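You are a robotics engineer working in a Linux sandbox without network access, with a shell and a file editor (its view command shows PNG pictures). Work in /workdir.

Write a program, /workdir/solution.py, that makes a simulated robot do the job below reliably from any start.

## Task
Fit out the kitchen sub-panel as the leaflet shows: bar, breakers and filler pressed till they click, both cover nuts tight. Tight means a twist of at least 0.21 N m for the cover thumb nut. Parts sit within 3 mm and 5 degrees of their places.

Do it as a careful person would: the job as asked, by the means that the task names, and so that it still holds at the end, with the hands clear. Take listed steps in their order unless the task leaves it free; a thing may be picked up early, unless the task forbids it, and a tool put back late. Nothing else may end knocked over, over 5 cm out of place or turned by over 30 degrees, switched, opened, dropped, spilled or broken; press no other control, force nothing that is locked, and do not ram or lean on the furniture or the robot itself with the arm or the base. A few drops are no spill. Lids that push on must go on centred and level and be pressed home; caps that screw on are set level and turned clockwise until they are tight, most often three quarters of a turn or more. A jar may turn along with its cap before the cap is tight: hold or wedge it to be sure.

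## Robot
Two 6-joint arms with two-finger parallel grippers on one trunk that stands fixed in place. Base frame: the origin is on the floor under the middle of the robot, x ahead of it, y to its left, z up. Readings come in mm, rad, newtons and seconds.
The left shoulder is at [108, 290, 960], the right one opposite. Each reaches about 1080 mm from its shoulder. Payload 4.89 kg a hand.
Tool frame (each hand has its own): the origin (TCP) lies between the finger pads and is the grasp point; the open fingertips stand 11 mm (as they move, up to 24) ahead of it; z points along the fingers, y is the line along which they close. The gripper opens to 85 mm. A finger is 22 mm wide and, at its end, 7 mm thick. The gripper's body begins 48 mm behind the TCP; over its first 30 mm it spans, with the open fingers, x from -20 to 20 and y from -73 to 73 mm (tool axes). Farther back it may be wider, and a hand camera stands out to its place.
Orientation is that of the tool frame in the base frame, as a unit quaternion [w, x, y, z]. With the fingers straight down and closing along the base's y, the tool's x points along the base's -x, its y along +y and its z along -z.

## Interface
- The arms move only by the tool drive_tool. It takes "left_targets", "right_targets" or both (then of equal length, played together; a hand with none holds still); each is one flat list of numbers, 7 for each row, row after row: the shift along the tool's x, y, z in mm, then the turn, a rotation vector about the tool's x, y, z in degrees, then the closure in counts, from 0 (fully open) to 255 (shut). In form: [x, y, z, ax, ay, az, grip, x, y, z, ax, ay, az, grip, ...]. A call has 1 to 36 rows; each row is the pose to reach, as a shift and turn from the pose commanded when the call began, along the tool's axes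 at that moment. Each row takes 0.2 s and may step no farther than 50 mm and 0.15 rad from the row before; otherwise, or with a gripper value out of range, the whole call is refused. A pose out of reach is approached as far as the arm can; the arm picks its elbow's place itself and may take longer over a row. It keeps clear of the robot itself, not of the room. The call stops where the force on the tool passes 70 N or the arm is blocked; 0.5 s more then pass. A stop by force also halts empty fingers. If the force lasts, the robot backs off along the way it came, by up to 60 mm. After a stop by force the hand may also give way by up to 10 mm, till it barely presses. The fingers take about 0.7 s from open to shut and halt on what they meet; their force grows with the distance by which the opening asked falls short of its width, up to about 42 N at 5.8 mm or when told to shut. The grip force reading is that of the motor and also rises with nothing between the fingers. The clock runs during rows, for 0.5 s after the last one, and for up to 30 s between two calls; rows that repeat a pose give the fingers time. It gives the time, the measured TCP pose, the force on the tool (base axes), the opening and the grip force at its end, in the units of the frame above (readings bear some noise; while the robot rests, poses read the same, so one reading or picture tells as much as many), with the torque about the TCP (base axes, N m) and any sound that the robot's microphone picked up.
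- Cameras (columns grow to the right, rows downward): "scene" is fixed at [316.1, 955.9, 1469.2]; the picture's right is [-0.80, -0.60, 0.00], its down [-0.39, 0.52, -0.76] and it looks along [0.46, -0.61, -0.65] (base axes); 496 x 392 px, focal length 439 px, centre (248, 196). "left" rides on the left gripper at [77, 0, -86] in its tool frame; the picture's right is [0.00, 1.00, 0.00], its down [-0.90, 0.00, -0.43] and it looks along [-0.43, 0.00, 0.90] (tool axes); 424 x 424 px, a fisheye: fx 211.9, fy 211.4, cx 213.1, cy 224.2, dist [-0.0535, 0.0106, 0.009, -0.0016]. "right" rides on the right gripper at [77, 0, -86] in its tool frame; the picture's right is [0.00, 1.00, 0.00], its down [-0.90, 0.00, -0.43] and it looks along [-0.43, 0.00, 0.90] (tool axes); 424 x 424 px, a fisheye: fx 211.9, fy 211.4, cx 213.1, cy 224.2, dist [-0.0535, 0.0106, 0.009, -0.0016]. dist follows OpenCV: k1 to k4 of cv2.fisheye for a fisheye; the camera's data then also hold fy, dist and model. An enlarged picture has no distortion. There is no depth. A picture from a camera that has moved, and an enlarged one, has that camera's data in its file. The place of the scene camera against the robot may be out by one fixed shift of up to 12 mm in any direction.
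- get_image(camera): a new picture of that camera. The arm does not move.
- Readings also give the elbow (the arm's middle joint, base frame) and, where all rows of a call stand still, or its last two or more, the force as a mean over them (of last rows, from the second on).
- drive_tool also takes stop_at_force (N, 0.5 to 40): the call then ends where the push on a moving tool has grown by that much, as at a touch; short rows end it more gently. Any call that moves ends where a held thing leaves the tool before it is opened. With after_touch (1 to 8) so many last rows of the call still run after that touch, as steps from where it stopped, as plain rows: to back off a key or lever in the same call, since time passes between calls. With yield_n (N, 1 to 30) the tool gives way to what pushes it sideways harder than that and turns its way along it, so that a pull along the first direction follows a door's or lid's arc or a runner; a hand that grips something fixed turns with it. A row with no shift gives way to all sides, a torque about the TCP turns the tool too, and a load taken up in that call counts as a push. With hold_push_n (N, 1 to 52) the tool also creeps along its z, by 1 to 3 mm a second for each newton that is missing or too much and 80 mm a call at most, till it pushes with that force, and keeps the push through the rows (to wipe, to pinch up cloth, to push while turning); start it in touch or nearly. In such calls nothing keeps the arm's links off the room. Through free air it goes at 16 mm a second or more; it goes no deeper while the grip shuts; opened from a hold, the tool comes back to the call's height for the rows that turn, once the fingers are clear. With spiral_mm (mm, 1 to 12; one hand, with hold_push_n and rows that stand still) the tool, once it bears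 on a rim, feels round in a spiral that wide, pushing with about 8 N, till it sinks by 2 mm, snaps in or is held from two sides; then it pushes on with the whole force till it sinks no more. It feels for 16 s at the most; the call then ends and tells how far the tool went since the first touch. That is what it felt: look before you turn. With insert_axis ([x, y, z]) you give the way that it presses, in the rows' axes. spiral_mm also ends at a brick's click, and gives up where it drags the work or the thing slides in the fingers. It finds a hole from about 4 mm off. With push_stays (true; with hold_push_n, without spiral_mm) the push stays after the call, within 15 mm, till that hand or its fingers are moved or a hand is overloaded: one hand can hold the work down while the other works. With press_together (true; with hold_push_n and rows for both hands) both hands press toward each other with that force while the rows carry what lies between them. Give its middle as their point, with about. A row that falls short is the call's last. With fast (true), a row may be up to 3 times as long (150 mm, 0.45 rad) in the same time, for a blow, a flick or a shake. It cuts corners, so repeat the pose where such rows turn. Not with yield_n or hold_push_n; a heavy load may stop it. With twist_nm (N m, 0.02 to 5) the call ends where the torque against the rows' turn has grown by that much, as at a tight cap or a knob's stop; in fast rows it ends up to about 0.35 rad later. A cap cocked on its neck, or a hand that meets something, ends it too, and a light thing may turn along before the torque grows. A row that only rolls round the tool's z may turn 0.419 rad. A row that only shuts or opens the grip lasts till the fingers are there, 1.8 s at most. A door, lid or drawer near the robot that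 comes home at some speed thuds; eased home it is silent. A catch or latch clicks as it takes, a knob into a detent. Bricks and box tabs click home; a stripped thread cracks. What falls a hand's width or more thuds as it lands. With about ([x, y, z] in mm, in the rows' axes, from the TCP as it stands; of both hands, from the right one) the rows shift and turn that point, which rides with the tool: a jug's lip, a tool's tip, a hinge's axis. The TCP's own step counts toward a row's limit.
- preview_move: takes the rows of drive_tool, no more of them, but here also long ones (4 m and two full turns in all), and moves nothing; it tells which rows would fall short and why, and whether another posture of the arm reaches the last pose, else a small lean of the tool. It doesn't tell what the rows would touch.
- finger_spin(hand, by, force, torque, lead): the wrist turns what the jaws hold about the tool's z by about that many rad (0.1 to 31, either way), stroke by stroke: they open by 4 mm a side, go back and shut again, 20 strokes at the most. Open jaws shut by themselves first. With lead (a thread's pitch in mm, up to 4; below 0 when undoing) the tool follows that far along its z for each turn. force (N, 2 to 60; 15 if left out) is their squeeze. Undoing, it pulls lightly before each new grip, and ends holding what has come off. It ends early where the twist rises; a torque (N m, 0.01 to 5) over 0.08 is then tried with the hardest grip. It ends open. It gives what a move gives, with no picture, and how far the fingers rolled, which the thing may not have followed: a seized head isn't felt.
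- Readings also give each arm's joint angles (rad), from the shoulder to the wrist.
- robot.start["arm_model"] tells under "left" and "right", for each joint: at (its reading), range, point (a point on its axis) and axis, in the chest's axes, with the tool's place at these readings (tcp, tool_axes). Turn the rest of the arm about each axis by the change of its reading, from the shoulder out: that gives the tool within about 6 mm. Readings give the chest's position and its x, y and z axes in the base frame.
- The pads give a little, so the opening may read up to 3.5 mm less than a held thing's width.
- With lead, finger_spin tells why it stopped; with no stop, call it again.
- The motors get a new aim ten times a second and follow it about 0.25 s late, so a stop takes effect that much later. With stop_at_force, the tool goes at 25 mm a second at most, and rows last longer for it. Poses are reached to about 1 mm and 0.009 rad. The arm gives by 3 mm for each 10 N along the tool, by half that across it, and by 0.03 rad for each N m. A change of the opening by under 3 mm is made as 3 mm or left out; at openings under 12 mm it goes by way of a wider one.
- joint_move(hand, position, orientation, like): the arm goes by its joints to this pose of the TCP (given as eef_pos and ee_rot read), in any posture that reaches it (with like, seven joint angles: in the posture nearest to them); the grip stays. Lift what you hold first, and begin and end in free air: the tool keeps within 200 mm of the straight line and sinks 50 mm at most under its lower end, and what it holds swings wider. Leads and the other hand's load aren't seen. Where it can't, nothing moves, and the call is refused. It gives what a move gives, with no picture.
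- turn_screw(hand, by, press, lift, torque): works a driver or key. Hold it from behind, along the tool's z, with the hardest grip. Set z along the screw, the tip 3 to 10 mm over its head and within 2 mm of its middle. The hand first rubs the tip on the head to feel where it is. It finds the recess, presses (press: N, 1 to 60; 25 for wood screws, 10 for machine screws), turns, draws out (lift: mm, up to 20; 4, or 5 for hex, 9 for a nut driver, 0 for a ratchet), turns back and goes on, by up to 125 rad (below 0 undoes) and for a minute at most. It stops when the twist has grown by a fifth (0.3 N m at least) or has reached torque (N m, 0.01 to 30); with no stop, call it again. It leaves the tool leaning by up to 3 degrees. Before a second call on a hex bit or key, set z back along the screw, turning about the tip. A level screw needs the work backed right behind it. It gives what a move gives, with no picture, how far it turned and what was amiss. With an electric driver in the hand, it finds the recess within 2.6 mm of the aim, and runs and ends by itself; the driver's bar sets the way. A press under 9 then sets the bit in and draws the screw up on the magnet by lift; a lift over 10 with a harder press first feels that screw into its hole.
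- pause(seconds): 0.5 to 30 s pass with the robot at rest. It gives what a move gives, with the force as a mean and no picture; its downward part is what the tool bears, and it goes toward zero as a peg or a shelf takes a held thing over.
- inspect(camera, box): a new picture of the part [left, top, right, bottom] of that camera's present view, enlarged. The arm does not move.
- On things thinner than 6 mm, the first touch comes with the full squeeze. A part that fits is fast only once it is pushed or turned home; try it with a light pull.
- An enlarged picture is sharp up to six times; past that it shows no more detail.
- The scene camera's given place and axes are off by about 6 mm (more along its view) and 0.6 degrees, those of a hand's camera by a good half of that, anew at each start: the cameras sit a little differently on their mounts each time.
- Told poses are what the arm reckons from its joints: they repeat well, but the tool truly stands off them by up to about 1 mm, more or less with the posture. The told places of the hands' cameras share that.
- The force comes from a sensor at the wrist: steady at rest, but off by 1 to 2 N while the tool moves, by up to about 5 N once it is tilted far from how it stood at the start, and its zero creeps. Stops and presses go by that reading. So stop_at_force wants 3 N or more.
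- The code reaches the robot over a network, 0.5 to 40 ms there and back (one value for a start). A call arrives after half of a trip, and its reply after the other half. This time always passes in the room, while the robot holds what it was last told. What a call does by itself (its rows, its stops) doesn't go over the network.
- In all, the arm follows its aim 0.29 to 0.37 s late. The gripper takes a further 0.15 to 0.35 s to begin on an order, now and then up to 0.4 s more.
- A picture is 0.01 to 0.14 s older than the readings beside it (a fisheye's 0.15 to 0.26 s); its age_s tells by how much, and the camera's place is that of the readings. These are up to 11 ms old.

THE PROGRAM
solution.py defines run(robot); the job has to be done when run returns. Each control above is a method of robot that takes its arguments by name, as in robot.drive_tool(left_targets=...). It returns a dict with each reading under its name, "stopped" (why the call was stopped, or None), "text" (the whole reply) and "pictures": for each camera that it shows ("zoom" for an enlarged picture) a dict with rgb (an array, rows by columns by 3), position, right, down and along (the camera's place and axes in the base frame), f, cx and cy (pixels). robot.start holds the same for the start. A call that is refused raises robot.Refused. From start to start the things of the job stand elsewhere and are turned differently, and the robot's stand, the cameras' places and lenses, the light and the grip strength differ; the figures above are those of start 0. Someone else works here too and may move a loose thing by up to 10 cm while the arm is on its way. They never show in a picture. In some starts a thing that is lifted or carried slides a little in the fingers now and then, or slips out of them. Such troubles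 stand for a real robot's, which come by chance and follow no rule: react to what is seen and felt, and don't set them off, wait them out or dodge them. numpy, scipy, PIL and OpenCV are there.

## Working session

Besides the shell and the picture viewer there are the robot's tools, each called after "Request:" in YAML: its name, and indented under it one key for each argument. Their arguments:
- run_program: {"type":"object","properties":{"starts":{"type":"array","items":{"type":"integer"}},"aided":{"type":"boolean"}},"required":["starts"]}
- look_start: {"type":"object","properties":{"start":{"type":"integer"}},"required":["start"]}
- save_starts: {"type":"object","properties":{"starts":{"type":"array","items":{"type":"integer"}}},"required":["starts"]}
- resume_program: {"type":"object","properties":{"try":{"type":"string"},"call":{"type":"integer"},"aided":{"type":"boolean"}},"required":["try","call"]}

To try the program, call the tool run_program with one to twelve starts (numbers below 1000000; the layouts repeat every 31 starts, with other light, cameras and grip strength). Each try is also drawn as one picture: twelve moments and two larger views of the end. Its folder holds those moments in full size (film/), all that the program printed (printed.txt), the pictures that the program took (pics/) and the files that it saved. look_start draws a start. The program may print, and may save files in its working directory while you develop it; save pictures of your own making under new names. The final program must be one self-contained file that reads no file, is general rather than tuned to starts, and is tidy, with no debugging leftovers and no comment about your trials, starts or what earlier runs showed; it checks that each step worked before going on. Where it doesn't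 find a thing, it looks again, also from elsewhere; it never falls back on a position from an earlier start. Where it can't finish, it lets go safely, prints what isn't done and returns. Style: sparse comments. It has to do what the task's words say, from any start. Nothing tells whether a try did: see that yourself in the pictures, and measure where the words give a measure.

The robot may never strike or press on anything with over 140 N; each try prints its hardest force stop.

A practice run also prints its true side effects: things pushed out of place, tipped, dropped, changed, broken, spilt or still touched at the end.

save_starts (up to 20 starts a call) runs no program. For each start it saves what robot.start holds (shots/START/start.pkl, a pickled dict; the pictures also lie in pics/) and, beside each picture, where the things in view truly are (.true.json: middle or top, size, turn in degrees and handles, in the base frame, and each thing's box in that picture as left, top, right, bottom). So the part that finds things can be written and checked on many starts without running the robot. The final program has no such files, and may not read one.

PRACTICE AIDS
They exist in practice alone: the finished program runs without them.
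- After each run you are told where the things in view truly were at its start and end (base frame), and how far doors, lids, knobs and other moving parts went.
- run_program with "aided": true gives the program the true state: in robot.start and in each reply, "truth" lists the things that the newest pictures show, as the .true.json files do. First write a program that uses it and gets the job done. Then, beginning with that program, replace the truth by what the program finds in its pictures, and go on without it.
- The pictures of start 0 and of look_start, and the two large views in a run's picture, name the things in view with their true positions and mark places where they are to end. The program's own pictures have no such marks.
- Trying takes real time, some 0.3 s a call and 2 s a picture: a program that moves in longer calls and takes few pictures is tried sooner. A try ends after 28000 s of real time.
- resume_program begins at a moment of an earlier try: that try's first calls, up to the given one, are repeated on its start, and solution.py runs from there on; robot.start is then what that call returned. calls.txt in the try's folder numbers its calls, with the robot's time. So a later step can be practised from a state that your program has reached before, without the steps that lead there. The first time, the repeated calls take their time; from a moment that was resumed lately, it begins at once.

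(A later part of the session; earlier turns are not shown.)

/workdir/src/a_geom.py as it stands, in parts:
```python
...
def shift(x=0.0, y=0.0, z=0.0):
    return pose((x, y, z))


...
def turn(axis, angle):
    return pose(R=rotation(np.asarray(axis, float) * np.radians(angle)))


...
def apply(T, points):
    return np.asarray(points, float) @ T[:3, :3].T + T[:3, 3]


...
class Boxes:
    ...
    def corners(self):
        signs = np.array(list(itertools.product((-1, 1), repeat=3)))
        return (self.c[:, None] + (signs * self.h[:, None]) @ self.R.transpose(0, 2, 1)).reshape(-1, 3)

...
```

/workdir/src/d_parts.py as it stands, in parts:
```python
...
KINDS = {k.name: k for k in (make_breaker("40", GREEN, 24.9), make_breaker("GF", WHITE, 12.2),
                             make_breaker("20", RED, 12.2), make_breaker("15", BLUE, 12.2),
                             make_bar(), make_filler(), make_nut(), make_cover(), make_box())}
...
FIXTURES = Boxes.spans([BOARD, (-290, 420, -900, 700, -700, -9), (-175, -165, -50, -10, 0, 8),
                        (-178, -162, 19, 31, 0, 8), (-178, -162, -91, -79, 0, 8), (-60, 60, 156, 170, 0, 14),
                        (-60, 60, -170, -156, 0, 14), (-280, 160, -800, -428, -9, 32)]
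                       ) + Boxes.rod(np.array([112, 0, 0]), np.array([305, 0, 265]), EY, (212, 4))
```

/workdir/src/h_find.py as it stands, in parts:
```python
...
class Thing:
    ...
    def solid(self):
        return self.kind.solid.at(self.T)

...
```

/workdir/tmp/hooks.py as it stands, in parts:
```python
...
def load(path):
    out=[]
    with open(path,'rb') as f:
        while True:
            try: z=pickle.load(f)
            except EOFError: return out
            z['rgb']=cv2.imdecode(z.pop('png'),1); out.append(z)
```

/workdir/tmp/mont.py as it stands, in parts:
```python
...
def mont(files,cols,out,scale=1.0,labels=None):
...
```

```bash
cd /workdir && cat src/h_find.py solution.py tmp/hooks.py tmp/data.py tmp/t_find.py tmp/t_box.py tmp/showv.py tmp/mont.py; python3 tmp/lay.py
```

```text
from g_fit import *  #DEV
# ---------------------------------------------------------------- finding loose parts

GOOD = 0.64


class Thing:
    def __init__(self, kind, T):
        self.kind, self.T = kind, T

    @property
    def solid(self):
        return self.kind.solid.at(self.T)

    @property
    def middle(self):
        return apply(self.T, self.kind.middle)

    @property
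    def tilt(self):
        return angle_between(self.T[:3, 2], EZ)


def hints(colour, views, points, known):
    """For each point, how much the views agree that something new of a tone is there. known begins with board and table."""
    total, count = np.zeros((2, len(points)))
    for view in views:
        uv, depth = view.project(points)
        i = np.nonzero(view.inside(uv))[0]
        if not len(i):
            continue
        rows, columns = view.pixels(uv[i])
        size = int(7 * view.f / np.median(depth[i])) | 1
        tone = cv2.blur(view.tones[colour], (size, size))[rows, columns] / 255
        grid = np.stack(np.meshgrid(*(np.arange(3, n + 3, 6) for n in view.size)), -1)
        far, what = (a.reshape(grid.shape[:2])[rows // 6, columns // 6]
                     for a in (known + view.screen).grown(2).cast(view.T[:3, 3], view.rays(grid.reshape(-1, 2))))
        free = norm(points[i] - view.T[:3, 3], axis=1) < far + 1
        if colour == GREY:
            dark = cv2.blur(view.tones[DARK], (size, size))[rows, columns] / 255
            tone = np.select([what == 0, what == 1], [tone, np.maximum(dark, 0.25 * tone)], np.minimum(tone, 0.4))
        total[i] += free * np.log(0.1 + tone)
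        count[i] += free
    return np.where(count >= 2, np.exp((total - 0.7) / (count + 0.7)), 0)


def judge(kind, R, p, views, blur):
    """Rates many poses at once, by edges within about blur and by tones."""
    edges, i = kind.edges, np.arange(len(kind.edges.p))[::1 + len(kind.edges.p) // 100]
    points = np.vstack([edges.p[i], kind.spots]).astype(np.float32)
    sums = np.zeros((4, len(p)))
    for view in views:
        C = inv(view.T)
        turned, placed = (C[:3, :3] @ R).astype(np.float32), apply(C, p).astype(np.float32)
        eye = -(placed[:, None] @ turned)[:, 0]
        X, t = points @ turned.transpose(0, 2, 1) + placed[:, None], edges.t[i].astype(np.float32) @ turned.transpose(0, 2, 1)
        flat = X[..., :2] / X[..., 2:]
        uv = flat * view.f + view.centre.astype(np.float32)
        inside, (rows, columns), n = view.inside(uv), view.pixels(uv), len(i)
        a, b, c = ((eye @ normal.T - (at * normal).sum(1)) / placed[:, 2:] for at, normal in
                   ((edges.p[i], edges.n[i]), (edges.p[i], edges.m[i]), (kind.spots, kind.normals)))
        seen = inside[:, :n] & np.where(edges.rim[i], a * b < 0, np.maximum(a, b) > 0.12)
        along = t[..., :2] - flat[:, :n] * t[..., 2:]
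        way = np.rint(np.arctan2(along[..., 1], along[..., 0]) * (8 / np.pi)).astype(np.intp) % 8
        off = view.contours[way, rows[:, :n], columns[:, :n]] * placed[:, 2:] / (4 * view.f * blur)
        weight = inside[:, n:] * np.maximum(c, 0) * np.where(kind.tones == kind.colour, 2, 1)
        sums += ((seen / (1 + off * off)).sum(1), seen.sum(1),
                 (weight * view.tones[kind.tones, rows[:, n:], columns[:, n:]]).sum(1) / 255, weight.sum(1))
    return sums[0] / (sums[1] + 5) + 0.7 * sums[2] / (sums[3] + 3)


def rate(kind, T, views, screen, reaches=(3, 2, 1.4, 1), **limits):
    """The fitted pose and a grade from 0 to 1, by its edges and its tones."""
    T, share = refine(kind, T, views, screen, reaches, **limits)
    spots, agree = apply(T, kind.spots), np.zeros((2, 2))
    for view in views:
        eye, uv = view.T[:3, 3], view.project(spots)[0]
        seen = view.inside(uv) & ((unit(eye - spots) * (kind.normals @ T[:3, :3].T)).sum(1) > 0.25)
        seen &= ~(kind.solid.at(T).grown(-0.5) + screen + view.screen).hide(eye, spots)
        tone = view.tones[(kind.tones, *view.pixels(uv))] / 255
        agree += [(tone[m].sum(), m.sum()) for m in (seen, seen & (kind.tones == kind.colour))]
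    return T, share * min(1, (agree[:, 0] / (agree[:, 1] + 1)).min() / 0.7)


def best_twin(kind, T, views, screen):
    """The best fit among a pose and those that look much like it."""
    best = rate(kind, T, views, screen)
    for _ in range(3):
        other = max((rate(kind, best[0] @ twin, views, screen) for twin in kind.twins), key=lambda fit: fit[1], default=best)
        if other[1] <= best[1] + 0.002:
            break
        best = other
    return best


def hunt(kind, part, near, views, known, tumbled=False):
    """The pose that fits best with a part (a box) of the kind near a point, and its grade."""
    views = [v for v in views if v.inside(v.project(near)[0], 10)]
    clear = [v for v in views if not (known + v.screen).hide(v.T[:3, 3], near[None])[0]]
    clear = sorted(clear, key=lambda v: norm(v.T[:3, 3] - near) / v.f * (1 + norm(v.project(near)[0] - v.centre) / 300))[:4]
    if len(clear) < 2:
        return None, 0.0
    rng = np.random.default_rng(1)
    count = 1800
    rests = np.array([kind.resting(rest) for rest in kind.rests])[rng.integers(len(kind.rests), size=count)]
    R = Rotation.from_rotvec(np.outer(rng.uniform(0, 2 * np.pi, count), EZ)).as_matrix() @ rests[:, :3, :3]
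    mark = near + (R @ (rng.uniform(-0.6, 0.6, (count, 3, 1)) * part.h.T))[..., 0] + rng.normal(size=(count, 3)) * 2
    if tumbled:
        R = Rotation.from_quat(rng.normal(size=(count, 4))).as_matrix()
    else:
        floor = near[2] - min(known.cast(near, -EZ[None])[0][0], 70)
        mark[:, 2] = floor + rests[:, 2, :3] @ part.c[0] + rests[:, 2, 3] + rng.uniform(-4, 8, count).clip(0)
    for keep, blur, spread in ((60, 5, 3.5), (40, 4, 2.5), (24, 3, 1.6), (12, 2, 1), (3, 1.5, 0)):
        order = np.argsort(-judge(kind, R, mark - R @ part.c[0], clear, blur))[:600]
        R, mark = R[order], mark[order]
        chosen = []
        for n in range(len(R)):
            if len(chosen) < keep and all(norm(mark[n] - mark[m]) + 25 * norm(R[n] - R[m]) > 8 for m in chosen):
                chosen.append(n)
        R, mark = R[chosen], mark[chosen]
        if spread:
            parent = np.arange(900) % len(R)
            noise = rng.normal(size=(900, 6)) * spread * (np.arange(900) >= len(R))[:, None] * rng.uniform(0.3, 1.2, (900, 1))
            R, mark = Rotation.from_rotvec(noise[:, :3] / min(kind.radius, 35) * 1.5).as_matrix() @ R[parent], mark[parent] + noise[:, 3:]
    screen = known.grown(-1)
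    T, grade = max((rate(kind, pose(m - r @ part.c[0], r), views, screen) for r, m in zip(R, mark)), key=lambda fit: fit[1])
    return best_twin(kind, T, views, screen) if grade > 0.25 else (T, grade)


def plausible(thing, known):
    """Whether a thing rests on something without being inside it."""
    return -7 < thing.solid.clearance(known) < 3.5


def recognise(wanted, views, points, known, tumbled=False):
    """Things of the wanted names that lie among the points."""
    wanted, found = list(wanted), []
    for colour in (GREEN, RED, BLUE, GREY):
        strength, untried, misses = None, np.ones(len(points)), 0
        while misses < 8:
            rivals = [(KINDS[name], part) for name in sorted(set(wanted)) for part, tone in KINDS[name].marks
                      if tone == colour or max(tone, colour) < RED]
            if rivals and strength is None:
                strength = hints(colour, views, points, known)
            if not rivals or (strength * untried).max() < 0.3:
                break
            k = (strength * untried).argmax()
            seed = points[k]
            for _ in range(3):
                near = norm((points - seed) * (1, 1, 0.4), axis=1) < 22
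                seed = np.average(points[near], 0, strength[near] ** 4 + 1e-9)
            untried[near] = untried[k] = 0
            best, best_grade = None, GOOD
            for kind, part in rivals:
                T, grade = hunt(kind, part, seed, views, known, tumbled)
                note('  hunt', kind.name, seed.round(), float(grade), '' if T is None else Thing(kind, T).solid.clearance(known))  #DEV
                if grade > best_grade and plausible(Thing(kind, T), known):
                    best, best_grade = Thing(kind, T), grade
            if best is None:
                misses += 1
            else:
                wanted.remove(best.kind.name)
                found.append(best)
                known, strength = known + best.solid, None
    return found


import sys; sys.path.insert(0,'/workdir/src')
from f_hand import *
import hooks, time
def run(robot):
    link=Link(robot); L,R=Hand(link,'left'),Hand(link,'right')
    b=[t for t in robot.start['truth'] if t['name']=='sub-panel box'][0]
    B=shift(b['centre'][0]+1,b['centre'][1],753.2)@turn(EZ,b['yaw']+90)
    obs=(FIXTURES+Boxes.spans([(-260,200,-420,420,0,80)])).at(B)
    R.travel(shift(480,-480,1100)@DOWN,obs)
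    hooks.STATE['tag']='wide'
    L.travel(shift(740,330,1100)@turn(EY,-20)@DOWN,obs); L.snap(np.array([850,330,770.]),600)
    def look(P,az,sl,d,span,yaw=None):
        T=L.viewpoint(P,direction(az,sl),d,obs,yaw)
        if T is None: print('no view',P.round(),az,sl); return
        L.travel(T,obs); L.snap(P,span)
    hooks.STATE['tag']='cal'
    for y,az,sl,d,yaw in [(0,180,25,400,0),(70,110,30,260,-80),(-70,150,25,250,-90),(-70,-140,30,260,70),(70,-120,20,240,90),(0,180,10,250,0)]:
        look(apply(B,(30,y,35)),az,sl,d,380 if d>300 else 220,yaw)
    hooks.STATE['tag']='survey'
    def around(P,span,d=320,n=3):
        opts=[]
        for sl,az in [(0,0)]+list(itertools.product((14,26,38,50),range(0,360,30))):
            T=L.viewpoint(P,direction(az,sl),d,obs,0)
            if T is not None: opts.append((direction(az,sl),sl))
        best=max(itertools.combinations(opts,n),key=lambda c:min(angle_between(a[0],b[0]) for a,b in itertools.combinations(c,2))-.8*sum(max(0,o[1]-26) for o in c))
        for back,sl in best:
            L.travel(L.viewpoint(P,back,d,obs,0),obs); L.snap(P,span)
    for x,y in [(-165,110),(-165,-40),(-165,-190),(-165,-330),(-20,-290),(110,-290)]:
        around(apply(B,(x,y,20)),270)
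    hooks.STATE['tag']='cover'
    around(apply(B,(-46,293,15)),380,380,2)
    print('time',link.reply['time'])
import numpy as np, pickle, cv2, os
LOG=[]; VIEWS=[]; STATE={'tag':'', 'file':None,'echo':False}
def note(*a):
    s=' '.join(np.array2string(x,precision=2,suppress_small=True) if isinstance(x,np.ndarray) else ('%.2f'%x if isinstance(x,float) else str(x)) for x in a)
    if STATE['echo']: print(s)
    else:
        with open('trace.txt','a') as f: f.write(s+'\n')
N=[0]
def trace(control,args,r):
    N[0]+=1
    h='right' if 'right_targets' in args or args.get('hand')=='right' else 'left'
    rows=len(args.get(h+'_targets',[]))//7
    opts={k:v for k,v in args.items() if not k.endswith('targets')}
    extra=[l for l in r['text'].split('\n') if not l.startswith(('left_','right_','chest','time','left joints','right joints','stops so far','hardest'))]
    note('   #%d %s %s%d t%.0f'%(N[0],control[:5],h[0],rows,r['time']),opts or '',r[h+'_eef_pos'],'F',r[h+'_force'],'w',r[h+'_grip_width'],r[h+'_gripper_force'],'STOP '+str(r['stopped']) if r['stopped'] else '',extra or '')
def keep(reply,hand):
    N[0]+=1
    z=dict(reply['pictures']['zoom']); z['png']=cv2.imencode('.png',np.asarray(z.pop('rgb'),np.uint8))[1]
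    z.update(T=hand.T,w=hand.width,truth=reply.get('truth'),tag=STATE['tag'],n=N[0],mount=hand.mount.copy())
    with open('views.pkl','ab') as f: pickle.dump(z,f)
def load(path):
    out=[]
    with open(path,'rb') as f:
        while True:
            try: z=pickle.load(f)
            except EOFError: return out
            z['rgb']=cv2.imdecode(z.pop('png'),1); out.append(z)
import sys,glob,time,pickle;sys.path.insert(0,'/workdir/src');sys.path.insert(0,'/workdir/tmp')
import hooks
from mont import mont
import numpy as np
NAMES={'forty':'40','groun':'GF','twent':'20','fifte':'15','neutr':'bar','cover':'nut','fille':'filler'}
CAL=pickle.load(open('/workdir/tmp/box12.pkl','rb'))
def dataset(d,M):
    V=hooks.load(d+'/views.pkl'); B,mount=CAL[d]
    grey=np.zeros(3);views=[M.View(v,mount,grey,M.jaws(85).at(v['T']).grown(1.5)) for v in V]
    grey[:]=M.measure_grey(views[0],B)
    truth={}
    for v in V:
        for t in v['truth']:
            if t['name'][:5] in NAMES: truth[tuple(t['centre'])]=(NAMES[t['name'][:5]],np.array(t['centre']),t['yaw'],t['tilt'])
    return B,views,list(truth.values())
def draw(v,things,scale=1.5,gamma=.6):
    import cv2
    from a_geom import apply,Boxes
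    im=cv2.resize((255*(np.clip(v.image,0,255)/255)**gamma).astype(np.uint8)[:,:,::-1],None,fx=scale,fy=scale,interpolation=cv2.INTER_CUBIC)
    for kind,T in things:
        E=kind.edges;i=v.visible(E,kind.solid,T,Boxes())
        if not len(i): continue
        for s in (-.5,.5):
          for u in v.project(apply(T,E.p[i]+s*E.t[i]))[0]:
            cv2.circle(im,tuple(((u+.5)*scale*16-8).astype(int)),11,(0,255,255),-1,cv2.LINE_AA,4)
    return im
from data import *
import h_find as M
from h_find import *
sel=[a for a in sys.argv[1:] if a!='v']; hooks.STATE['echo']='v' in sys.argv
if 'v' not in sys.argv: M.note=lambda *a:0
for d in sorted(CAL):
    if sel and d[-2:] not in sel: continue
    B,views,truth=dataset(d,M); t0=time.time()
    C=refine(KINDS['cover'],spot_cover(views[-1],B[2,3]+15),views[-2:],reaches=(6,5,4,3,2,1.5,1,1))[0] if 0 else B@shift(-46,293,12)@turn(EZ,90)
    known=FIXTURES.at(B)+KINDS['box'].solid.at(B)+KINDS['cover'].solid.at(C)
    pts=apply(B,np.array(list(itertools.product(range(-270,230,6),range(-430,200,6),(4,12,20,28,52)))))
    things=recognise([n for n,_ in LEAFLET]+['bar','filler','nut','nut'],views[7:25],pts,known)
    s=[]
    for name,c,yaw,tilt in truth:
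        m=[t for t in things if t.kind.name==name and norm(t.middle-c)<6]
        if not m: s.append('MISS %s %s t%d'%(name,c,tilt)); continue
        t=m[0]; g=rate(t.kind,t.T,views[7:25],Boxes.join([o.solid for o in things if o is not t])+KINDS['box'].solid.at(B),(1,))[1]
        bad=abs(t.tilt-tilt)>3 or norm(t.middle-c)>3.5 or (tilt==0 and name[0] in '124G' and abs((heading(t.T)-yaw-90+180)%360-180)>3)
        s.append('%s:%.2f'%(name,g)+('!t%d/%d h%d d%.1f'%(t.tilt,tilt,heading(t.T)-yaw-90,norm(t.middle-c)) if bad else ''))
    print(d[-2:],'%.0fs'%(time.time()-t0),len(things),' '.join(s),flush=True)
    pickle.dump([(t.kind.name,t.T) for t in things],open('/workdir/tmp/found%s.pkl'%d[-2:],'wb'))
import sys,glob,time,pickle;sys.path.insert(0,'/workdir/src')
from g_fit import *
import hooks
out={};hooks.STATE['echo']=True
for d in sorted(glob.glob('/workdir/runs/012_*')):
    V=hooks.load(d+'/views.pkl'); mount=np.eye(4)
    views=[View(v,mount,jaws(85).at(v['T']).grown(1.5)) for v in V]
    tb=[t for t in V[1]['truth'] if t['name']=='sub-panel box'][0]
    t0=time.time();T0=spot_box(views[0])
    if T0 is None: print(d,'none'); continue
    box=KINDS['box']
    ap={v:spot_box(v,T0) for v in views[1:7]};s0=sum(a is not None for a in ap.values())
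    T,s=refine(box,T0,[v for v in ap if ap[v] is not None],reaches=(1.5,2,2,1.5,1,1,.8),slack=LEVEL,apparent=ap)
    c=np.array(tb['centre'])-[0,0,37]
    print(d[-2:],(T0[:3,3]-c).round(1),(T[:3,3]-c).round(1),'%.2f'%(heading(T)-tb['yaw']-90),'%.2f %.2f'%(s0,s),mount[:3,3].round(1),np.degrees(rotvec(mount)).round(2),'%.1fs'%(time.time()-t0),
      [ '%.2f'%norm((refine(box,T,[v],reaches=(1,1),slack=(5,5,.01,.02,.02,5))[0]-T)[:3,3]) for v in views[1:7]])
    tc=[t for t in V[-1]['truth'] if t['name']=='sub-panel cover'][0]
    for v in views[-1:]:
        C=spot_cover(v,T[2,3]+15)
        C2,s=refine(KINDS['cover'],C,views[-2:],reaches=(6,5,4,3,2,1.5,1,1))
        print('   cover',(C[:3,3]-tc['centre']).round(1),(C2[:3,3]-tc['centre']).round(1),np.degrees(rotvec(C2)).round(1),round(s,2))
    out[d]=(T,mount)
pickle.dump(out,open('/workdir/tmp/box12.pkl','wb'))
import sys,pickle,numpy as np
sys.path.insert(0,'/workdir/tmp')
from mont import mont
import hooks
V=hooks.load(sys.argv[1])
ids=[int(a) for a in sys.argv[4:]] or range(len(V))
mont([(255*(np.asarray(V[i]['rgb'])/255.)**.75).astype(np.uint8)[:,:,::-1] for i in ids],int(sys.argv[2]),'/workdir/tmp/m.png',float(sys.argv[3]),[f"{i} {V[i].get('tag','')}" for i in ids])
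import sys,cv2,numpy as np
def mont(files,cols,out,scale=1.0,labels=None):
    ims=[cv2.imread(f) if isinstance(f,str) else f for f in files]
    ims=[cv2.resize(i,None,fx=scale,fy=scale,interpolation=cv2.INTER_CUBIC if scale>1 else cv2.INTER_AREA) for i in ims]
    h=max(i.shape[0] for i in ims);w=max(i.shape[1] for i in ims)
    rows=(len(ims)+cols-1)//cols
    M=np.zeros((rows*h,cols*w,3),np.uint8)
    for k,i in enumerate(ims):
        i=i.copy()
        if labels: cv2.putText(i,str(labels[k]),(3,14),0,0.5,(0,255,255),1)
        M[k//cols*h:k//cols*h+i.shape[0],k%cols*w:k%cols*w+i.shape[1]]=i
    cv2.imwrite(out,M)
if __name__=='__main__':
    fs=sys.argv[4:]
    mont(fs,int(sys.argv[2]),sys.argv[1],float(sys.argv[3]),[f.split('/')[-1][:-4] for f in fs])
0 12 GF(-144,-188,12 y26 t90) 20(-196,-87,34 y0 t0) 20(-228,-181,12 y180 t72) 15(-144,-315,12 y46 t90) BAR(-173,89,6 y-5 t90) n(152,-249,8) n(52,-355,8)
1 12 GF(-204,-149,12 y173 t90) 20(-174,-265,12 y84 t90) BAR(-189,18,11 y-59 t90) n(-154,-145,8) FIL(-186,135,12 y-119 t90) n(151,-357,8)
2 12 20(-185,-153,12 y67 t90) BAR(-194,-31,11 y-123 t98) n(148,-307,8) FIL(-176,107,12 y-173 t90) n(54,-355,8)
3 12 GF(-179,-179,12 y-87 t90) 15(-211,-81,13 y180 t88) BAR(-155,61,11 y-120 t92) n(55,-290,8) n(153,-262,8)
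4 12 GF(-201,-171,12 y105 t90) 20(-127,-245,12 y22 t90) 20(-197,-363,12 y-175 t90) BAR(-163,-41,14 y-40 t85) n(156,-336,8) FIL(-172,127,12 y131 t90) n(-193,-218,8)
5 12 GF(-193,-140,12 y-95 t90) 20(-195,-373,12 y62 t90) BAR(-155,45,12 y62 t90) n(-201,-205,8) n(55,-355,8)
6 12 20(-214,-40,12 y172 t90) 15(-165,-158,12 y125 t90) BAR(-149,-27,11 y108 t90) n(61,-288,8) FIL(-135,132,12 y165 t90) n(-218,-283,8)
7 12 GF(-201,-214,12 y169 t90) 20(-225,-119,12 y-178 t90) BAR(-171,31,14 y-102 t90) n(-139,-157,8) FIL(-156,132,12 y132 t90) n(48,-356,8)
8 12 GF(-167,-158,12 y-45 t90) 20(-228,-84,12 y-175 t90) BAR(-155,60,11 y72 t90) n(57,-290,8) n(57,-355,8)
9 12 GF(-154,-180,12 y108 t90) 20(-225,-250,12 y174 t90) BAR(-141,63,10 y-107 t55) n(-212,-70,8) n(54,-355,8)
10 12 GF(-140,-119,12 y-8 t90) BAR(-177,-44,14 y174 t89) n(51,-291,8) FIL(-163,137,12 y170 t90) n(149,-263,8)
11 12 GF(-178,-183,12 y-74 t90) 20(-156,-327,12 y100 t90) BAR(-183,-5,13 y-136 t97) n(54,-291,8) FIL(-201,74,12 y152 t90) n(53,-356,8)
12 12 GF(-192,-196,12 y170 t90) 15(-153,-255,12 y127 t90) 20(-145,-142,12 y-3 t90) BAR(-184,21,13 y119 t74) n(60,-289,8) FIL(-184,143,12 y-111 t90) n(61,-354,8)
13 12 GF(-156,-164,12 y38 t90) 20(-182,-270,12 y-89 t90) BAR(-140,-37,6 y-102 t90) n(55,-290,8) FIL(-178,108,12 y144 t90) n(55,-355,8)
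14 12 GF(-144,-207,12 y-93 t90) 20(-151,-316,12 y-81 t90) GF(-130,-123,12 y164 t90) BAR(-204,-40,6 y-78 t90) n(55,-290,8) FIL(-187,134,12 y-113 t90) n(-222,-194,8)
15 12 GF(-156,-170,12 y-96 t90) 20(-163,-322,12 y80 t90) BAR(-155,69,6 y-68 t90) n(49,-291,8) n(48,-356,8)
16 12 GF(-137,-131,12 y2 t90) 20(-199,-326,12 y-61 t90) GF(-195,-181,12 y174 t90) 20(-122,-260,12 y172 t90) BAR(-196,20,6 y93 t90) n(55,-290,8) FIL(-143,8,12 y-117 t90) n(54,-355,8)
17 12 GF(-179,-155,12 y17 t90) 20(-166,-376,12 y-101 t90) BAR(-186,45,10 y-95 t118) n(64,-288,8) n(66,-353,8)
18 12 GF(-177,-197,12 y158 t90) BAR(-178,-58,11 y-8 t126) n(58,-290,8) FIL(-140,104,12 y134 t90) n(58,-355,8)
19 12 20(-201,-290,12 y113 t90) 20(-195,-128,12 y-107 t90) BAR(-152,-7,6 y88 t90) n(55,-290,8) FIL(-142,145,12 y145 t90) n(153,-338,8)
20 12 GF(-178,-154,12 y130 t90) BAR(-181,-26,13 y132 t83) n(50,-291,8) FIL(-187,87,12 y-147 t90) n(49,-356,8)
21 12 40(-180,-146,25 y104 t90) GF(-222,-43,12 y175 t90) 20(-193,-330,12 y61 t90) 20(-145,-233,12 y106 t90) BAR(-170,-30,18 y-90 t0) n(55,-290,8) FIL(-135,147,12 y179 t90) n(54,-355,8)
22 12 GF(-198,-115,12 y-117 t90) GF(152,-341,12 y2 t90) BAR(-199,28,6 y71 t90) n(-169,-218,8) FIL(-193,123,12 y153 t90) nut(-240,-325,4 y-59 t90)
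23 12 GF(-192,-184,12 y-127 t90) 20(-204,-101,12 y-121 t90) BAR(-141,-32,6 y83 t90) n(55,-290,8) FIL(-178,78,12 y160 t90) nut(-236,-284,2 y175 t34)
24 12 GF(-156,-152,12 y-47 t90) 20(-211,-95,12 y172 t90) 15(-232,-293,12 y-178 t90) 20(-161,-333,12 y-48 t90) BAR(-189,49,6 y-114 t90) n(52,-290,8) FIL(-124,160,12 y-167 t90) n(52,-355,8)
25 12 GF(-204,-164,12 y161 t90) 20(-227,-293,12 y-177 t90) GF(-140,-122,12 y126 t90) BAR(-172,-41,14 y14 t90) n(153,-258,8) FIL(-127,62,12 y-123 t90) n(54,-355,8)
26 12 15(-210,-272,12 y-86 t90) 20(-180,-143,12 y83 t90) BAR(-184,-14,13 y-112 t99) n(56,-290,8) FIL(-193,150,12 y-118 t90) n(-119,-249,8)
27 12 GF(-194,-157,12 y42 t90) 20(-170,-319,12 y109 t90) 20(-206,-381,12 y-179 t90) BAR(-172,2,14 y139 t90) n(56,-290,8) FIL(-205,152,12 y-106 t90) n(56,-355,8)
28 12 GF(-225,-192,12 y128 t90) 20(-207,-263,12 y94 t90) BAR(-194,-41,11 y-51 t86) n(44,-292,8) FIL(-130,61,12 y-157 t90) n(41,-357,8)
29 12 BAR(-201,6,9 y66 t60) n(50,-291,8) FIL(-159,117,12 y-104 t90) n(-155,-155,8)
30 12 GF(-225,-236,13 y-180 t75) 15(-163,-150,12 y-85 t90) BAR(-177,-12,14 y-60 t99) n(55,-290,8) FIL(-175,123,12 y-162 t90) n(55,-355,8)
```

View /workdir/start0/pics/000_scene.png

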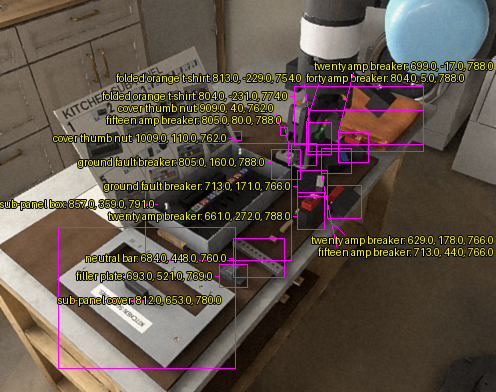

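```bash
cd /workdir/tmp && cat > plan_view.py <<'EOF'
import sys,pickle;sys.path.insert(0,'/workdir/src');sys.path.insert(0,'/workdir/tmp')
import numpy as np,cv2
from d_parts import *
from mont import mont
COL={'40':(0,180,0),'GF':(200,200,200),'20':(0,0,220),'15':(220,80,0),'bar':(0,200,200),'filler':(200,0,200),'nut':(255,255,255),'cover':(120,120,120),'box':(90,90,90)}
def top(B,things,extra=(),s=.75):
    im=np.zeros((int(520*s),int(920*s),3),np.uint8)
    def px(P):
        q=apply(inv(B),P); return np.stack([(470-q[:,1])*s,(220-q[:,0])*s],1)
    def dr(bx,col,fill=False):
        for i in range(len(bx)):
            h=cv2.convexHull((px(bx[i:i+1].corners())*16).astype(np.int32))
            cv2.polylines(im,[h],True,col,1,cv2.LINE_AA,4)
    dr(FIXTURES.at(B),(40,70,110)); dr(KINDS['box'].solid.at(B),COL['box'])
    for n,T in things: dr(KINDS[n].solid.at(T),COL[n])
    for bx,col in extra: dr(bx,col)
    return im
if __name__=='__main__':
    CAL=pickle.load(open('box12.pkl','rb')); ims=[];lab=[]
    for d in sorted(CAL):
        B=CAL[d][0]; th=pickle.load(open('found%s.pkl'%d[-2:],'rb'))
        ims.append(top(B,th+[('cover',B@shift(-46,293,12)@turn(EZ,90))])); lab.append('%d box %s'%(int(d[-2:])%31,B[:2,3].round()))
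    mont(ims,3,'m.png',1,lab)
EOF
python3 plan_view.py; cat /workdir/shots/0/pics/000_scene.true.json 2>/dev/null | head -c 1500; ls /workdir/shots/0 /workdir/shots/0/pics
```

```text
{"time_s": 0.0, "things": [{"name": "sub-panel box", "centre": [857.0, 359.0, 791.0], "size": [310.0, 190.0, 74.0], "yaw": -90.0, "tilt": 0, "foot_top_z": [754.0, 828.0], "box": [145, 143, 291, 260]}, {"name": "sub-panel cover", "centre": [812.0, 653.0, 780.0], "size": [310.0, 190.0, 28.0], "yaw": 0.0, "tilt": 0, "foot_top_z": [766.0, 794.0], "box": [58, 227, 235, 368]}, {"name": "forty amp breaker", "centre": [804.0, 5.0, 788.0], "size": [50.0, 74.0, 69.0], "yaw": -90.0, "tilt": 0, "foot_top_z": [754.0, 823.0], "box": [306, 122, 331, 154]}, {"name": "ground fault breaker", "centre": [713.0, 171.0, 766.0], "size": [25.0, 74.0, 69.0], "yaw": 26.0, "tilt": 90, "foot_top_z": [754.0, 779.0], "box": [297, 170, 327, 196]}, {"name": "twenty amp breaker", "centre": [661.0, 272.0, 788.0], "size": [25.0, 74.0, 69.0], "yaw": 0.0, "tilt": 0, "foot_top_z": [754.0, 823.0], "box": [297, 192, 324, 229]}, {"name": "fifteen amp breaker", "centre": [805.0, 80.0, 788.0], "size": [25.0, 74.0, 69.0], "yaw": -90.0, "tilt": 0, "foot_top_z": [754.0, 823.0], "box": [288, 143, 316, 165]}, {"name": "ground fault breaker", "centre": [805.0, 160.0, 788.0], "size": [25.0, 74.0, 69.0], "yaw": -90.0, "tilt": 0, "foot_top_z": [754.0, 823.0], "box": [271, 149, 300, 179]}, {"name": "twenty amp breaker", "centre": [629.0, 178.0, 766.0], "size": [25.0, 74.0, 69.0], "yaw": 180.0, "tilt": 72, "foot_top_z": [744.0, 789.0], "box": [327, 185, 361, 218]}, {"name": "twenty amp breaker", "centre": [699.0, -17.0, 788.0], /workdir/shots/0:
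pics
start.pkl

/workdir/shots/0/pics:
000_left.json
000_left.png
000_left.true.json
000_right.json
000_right.png
000_right.true.json
000_scene.json
000_scene.png
000_scene.true.json
```

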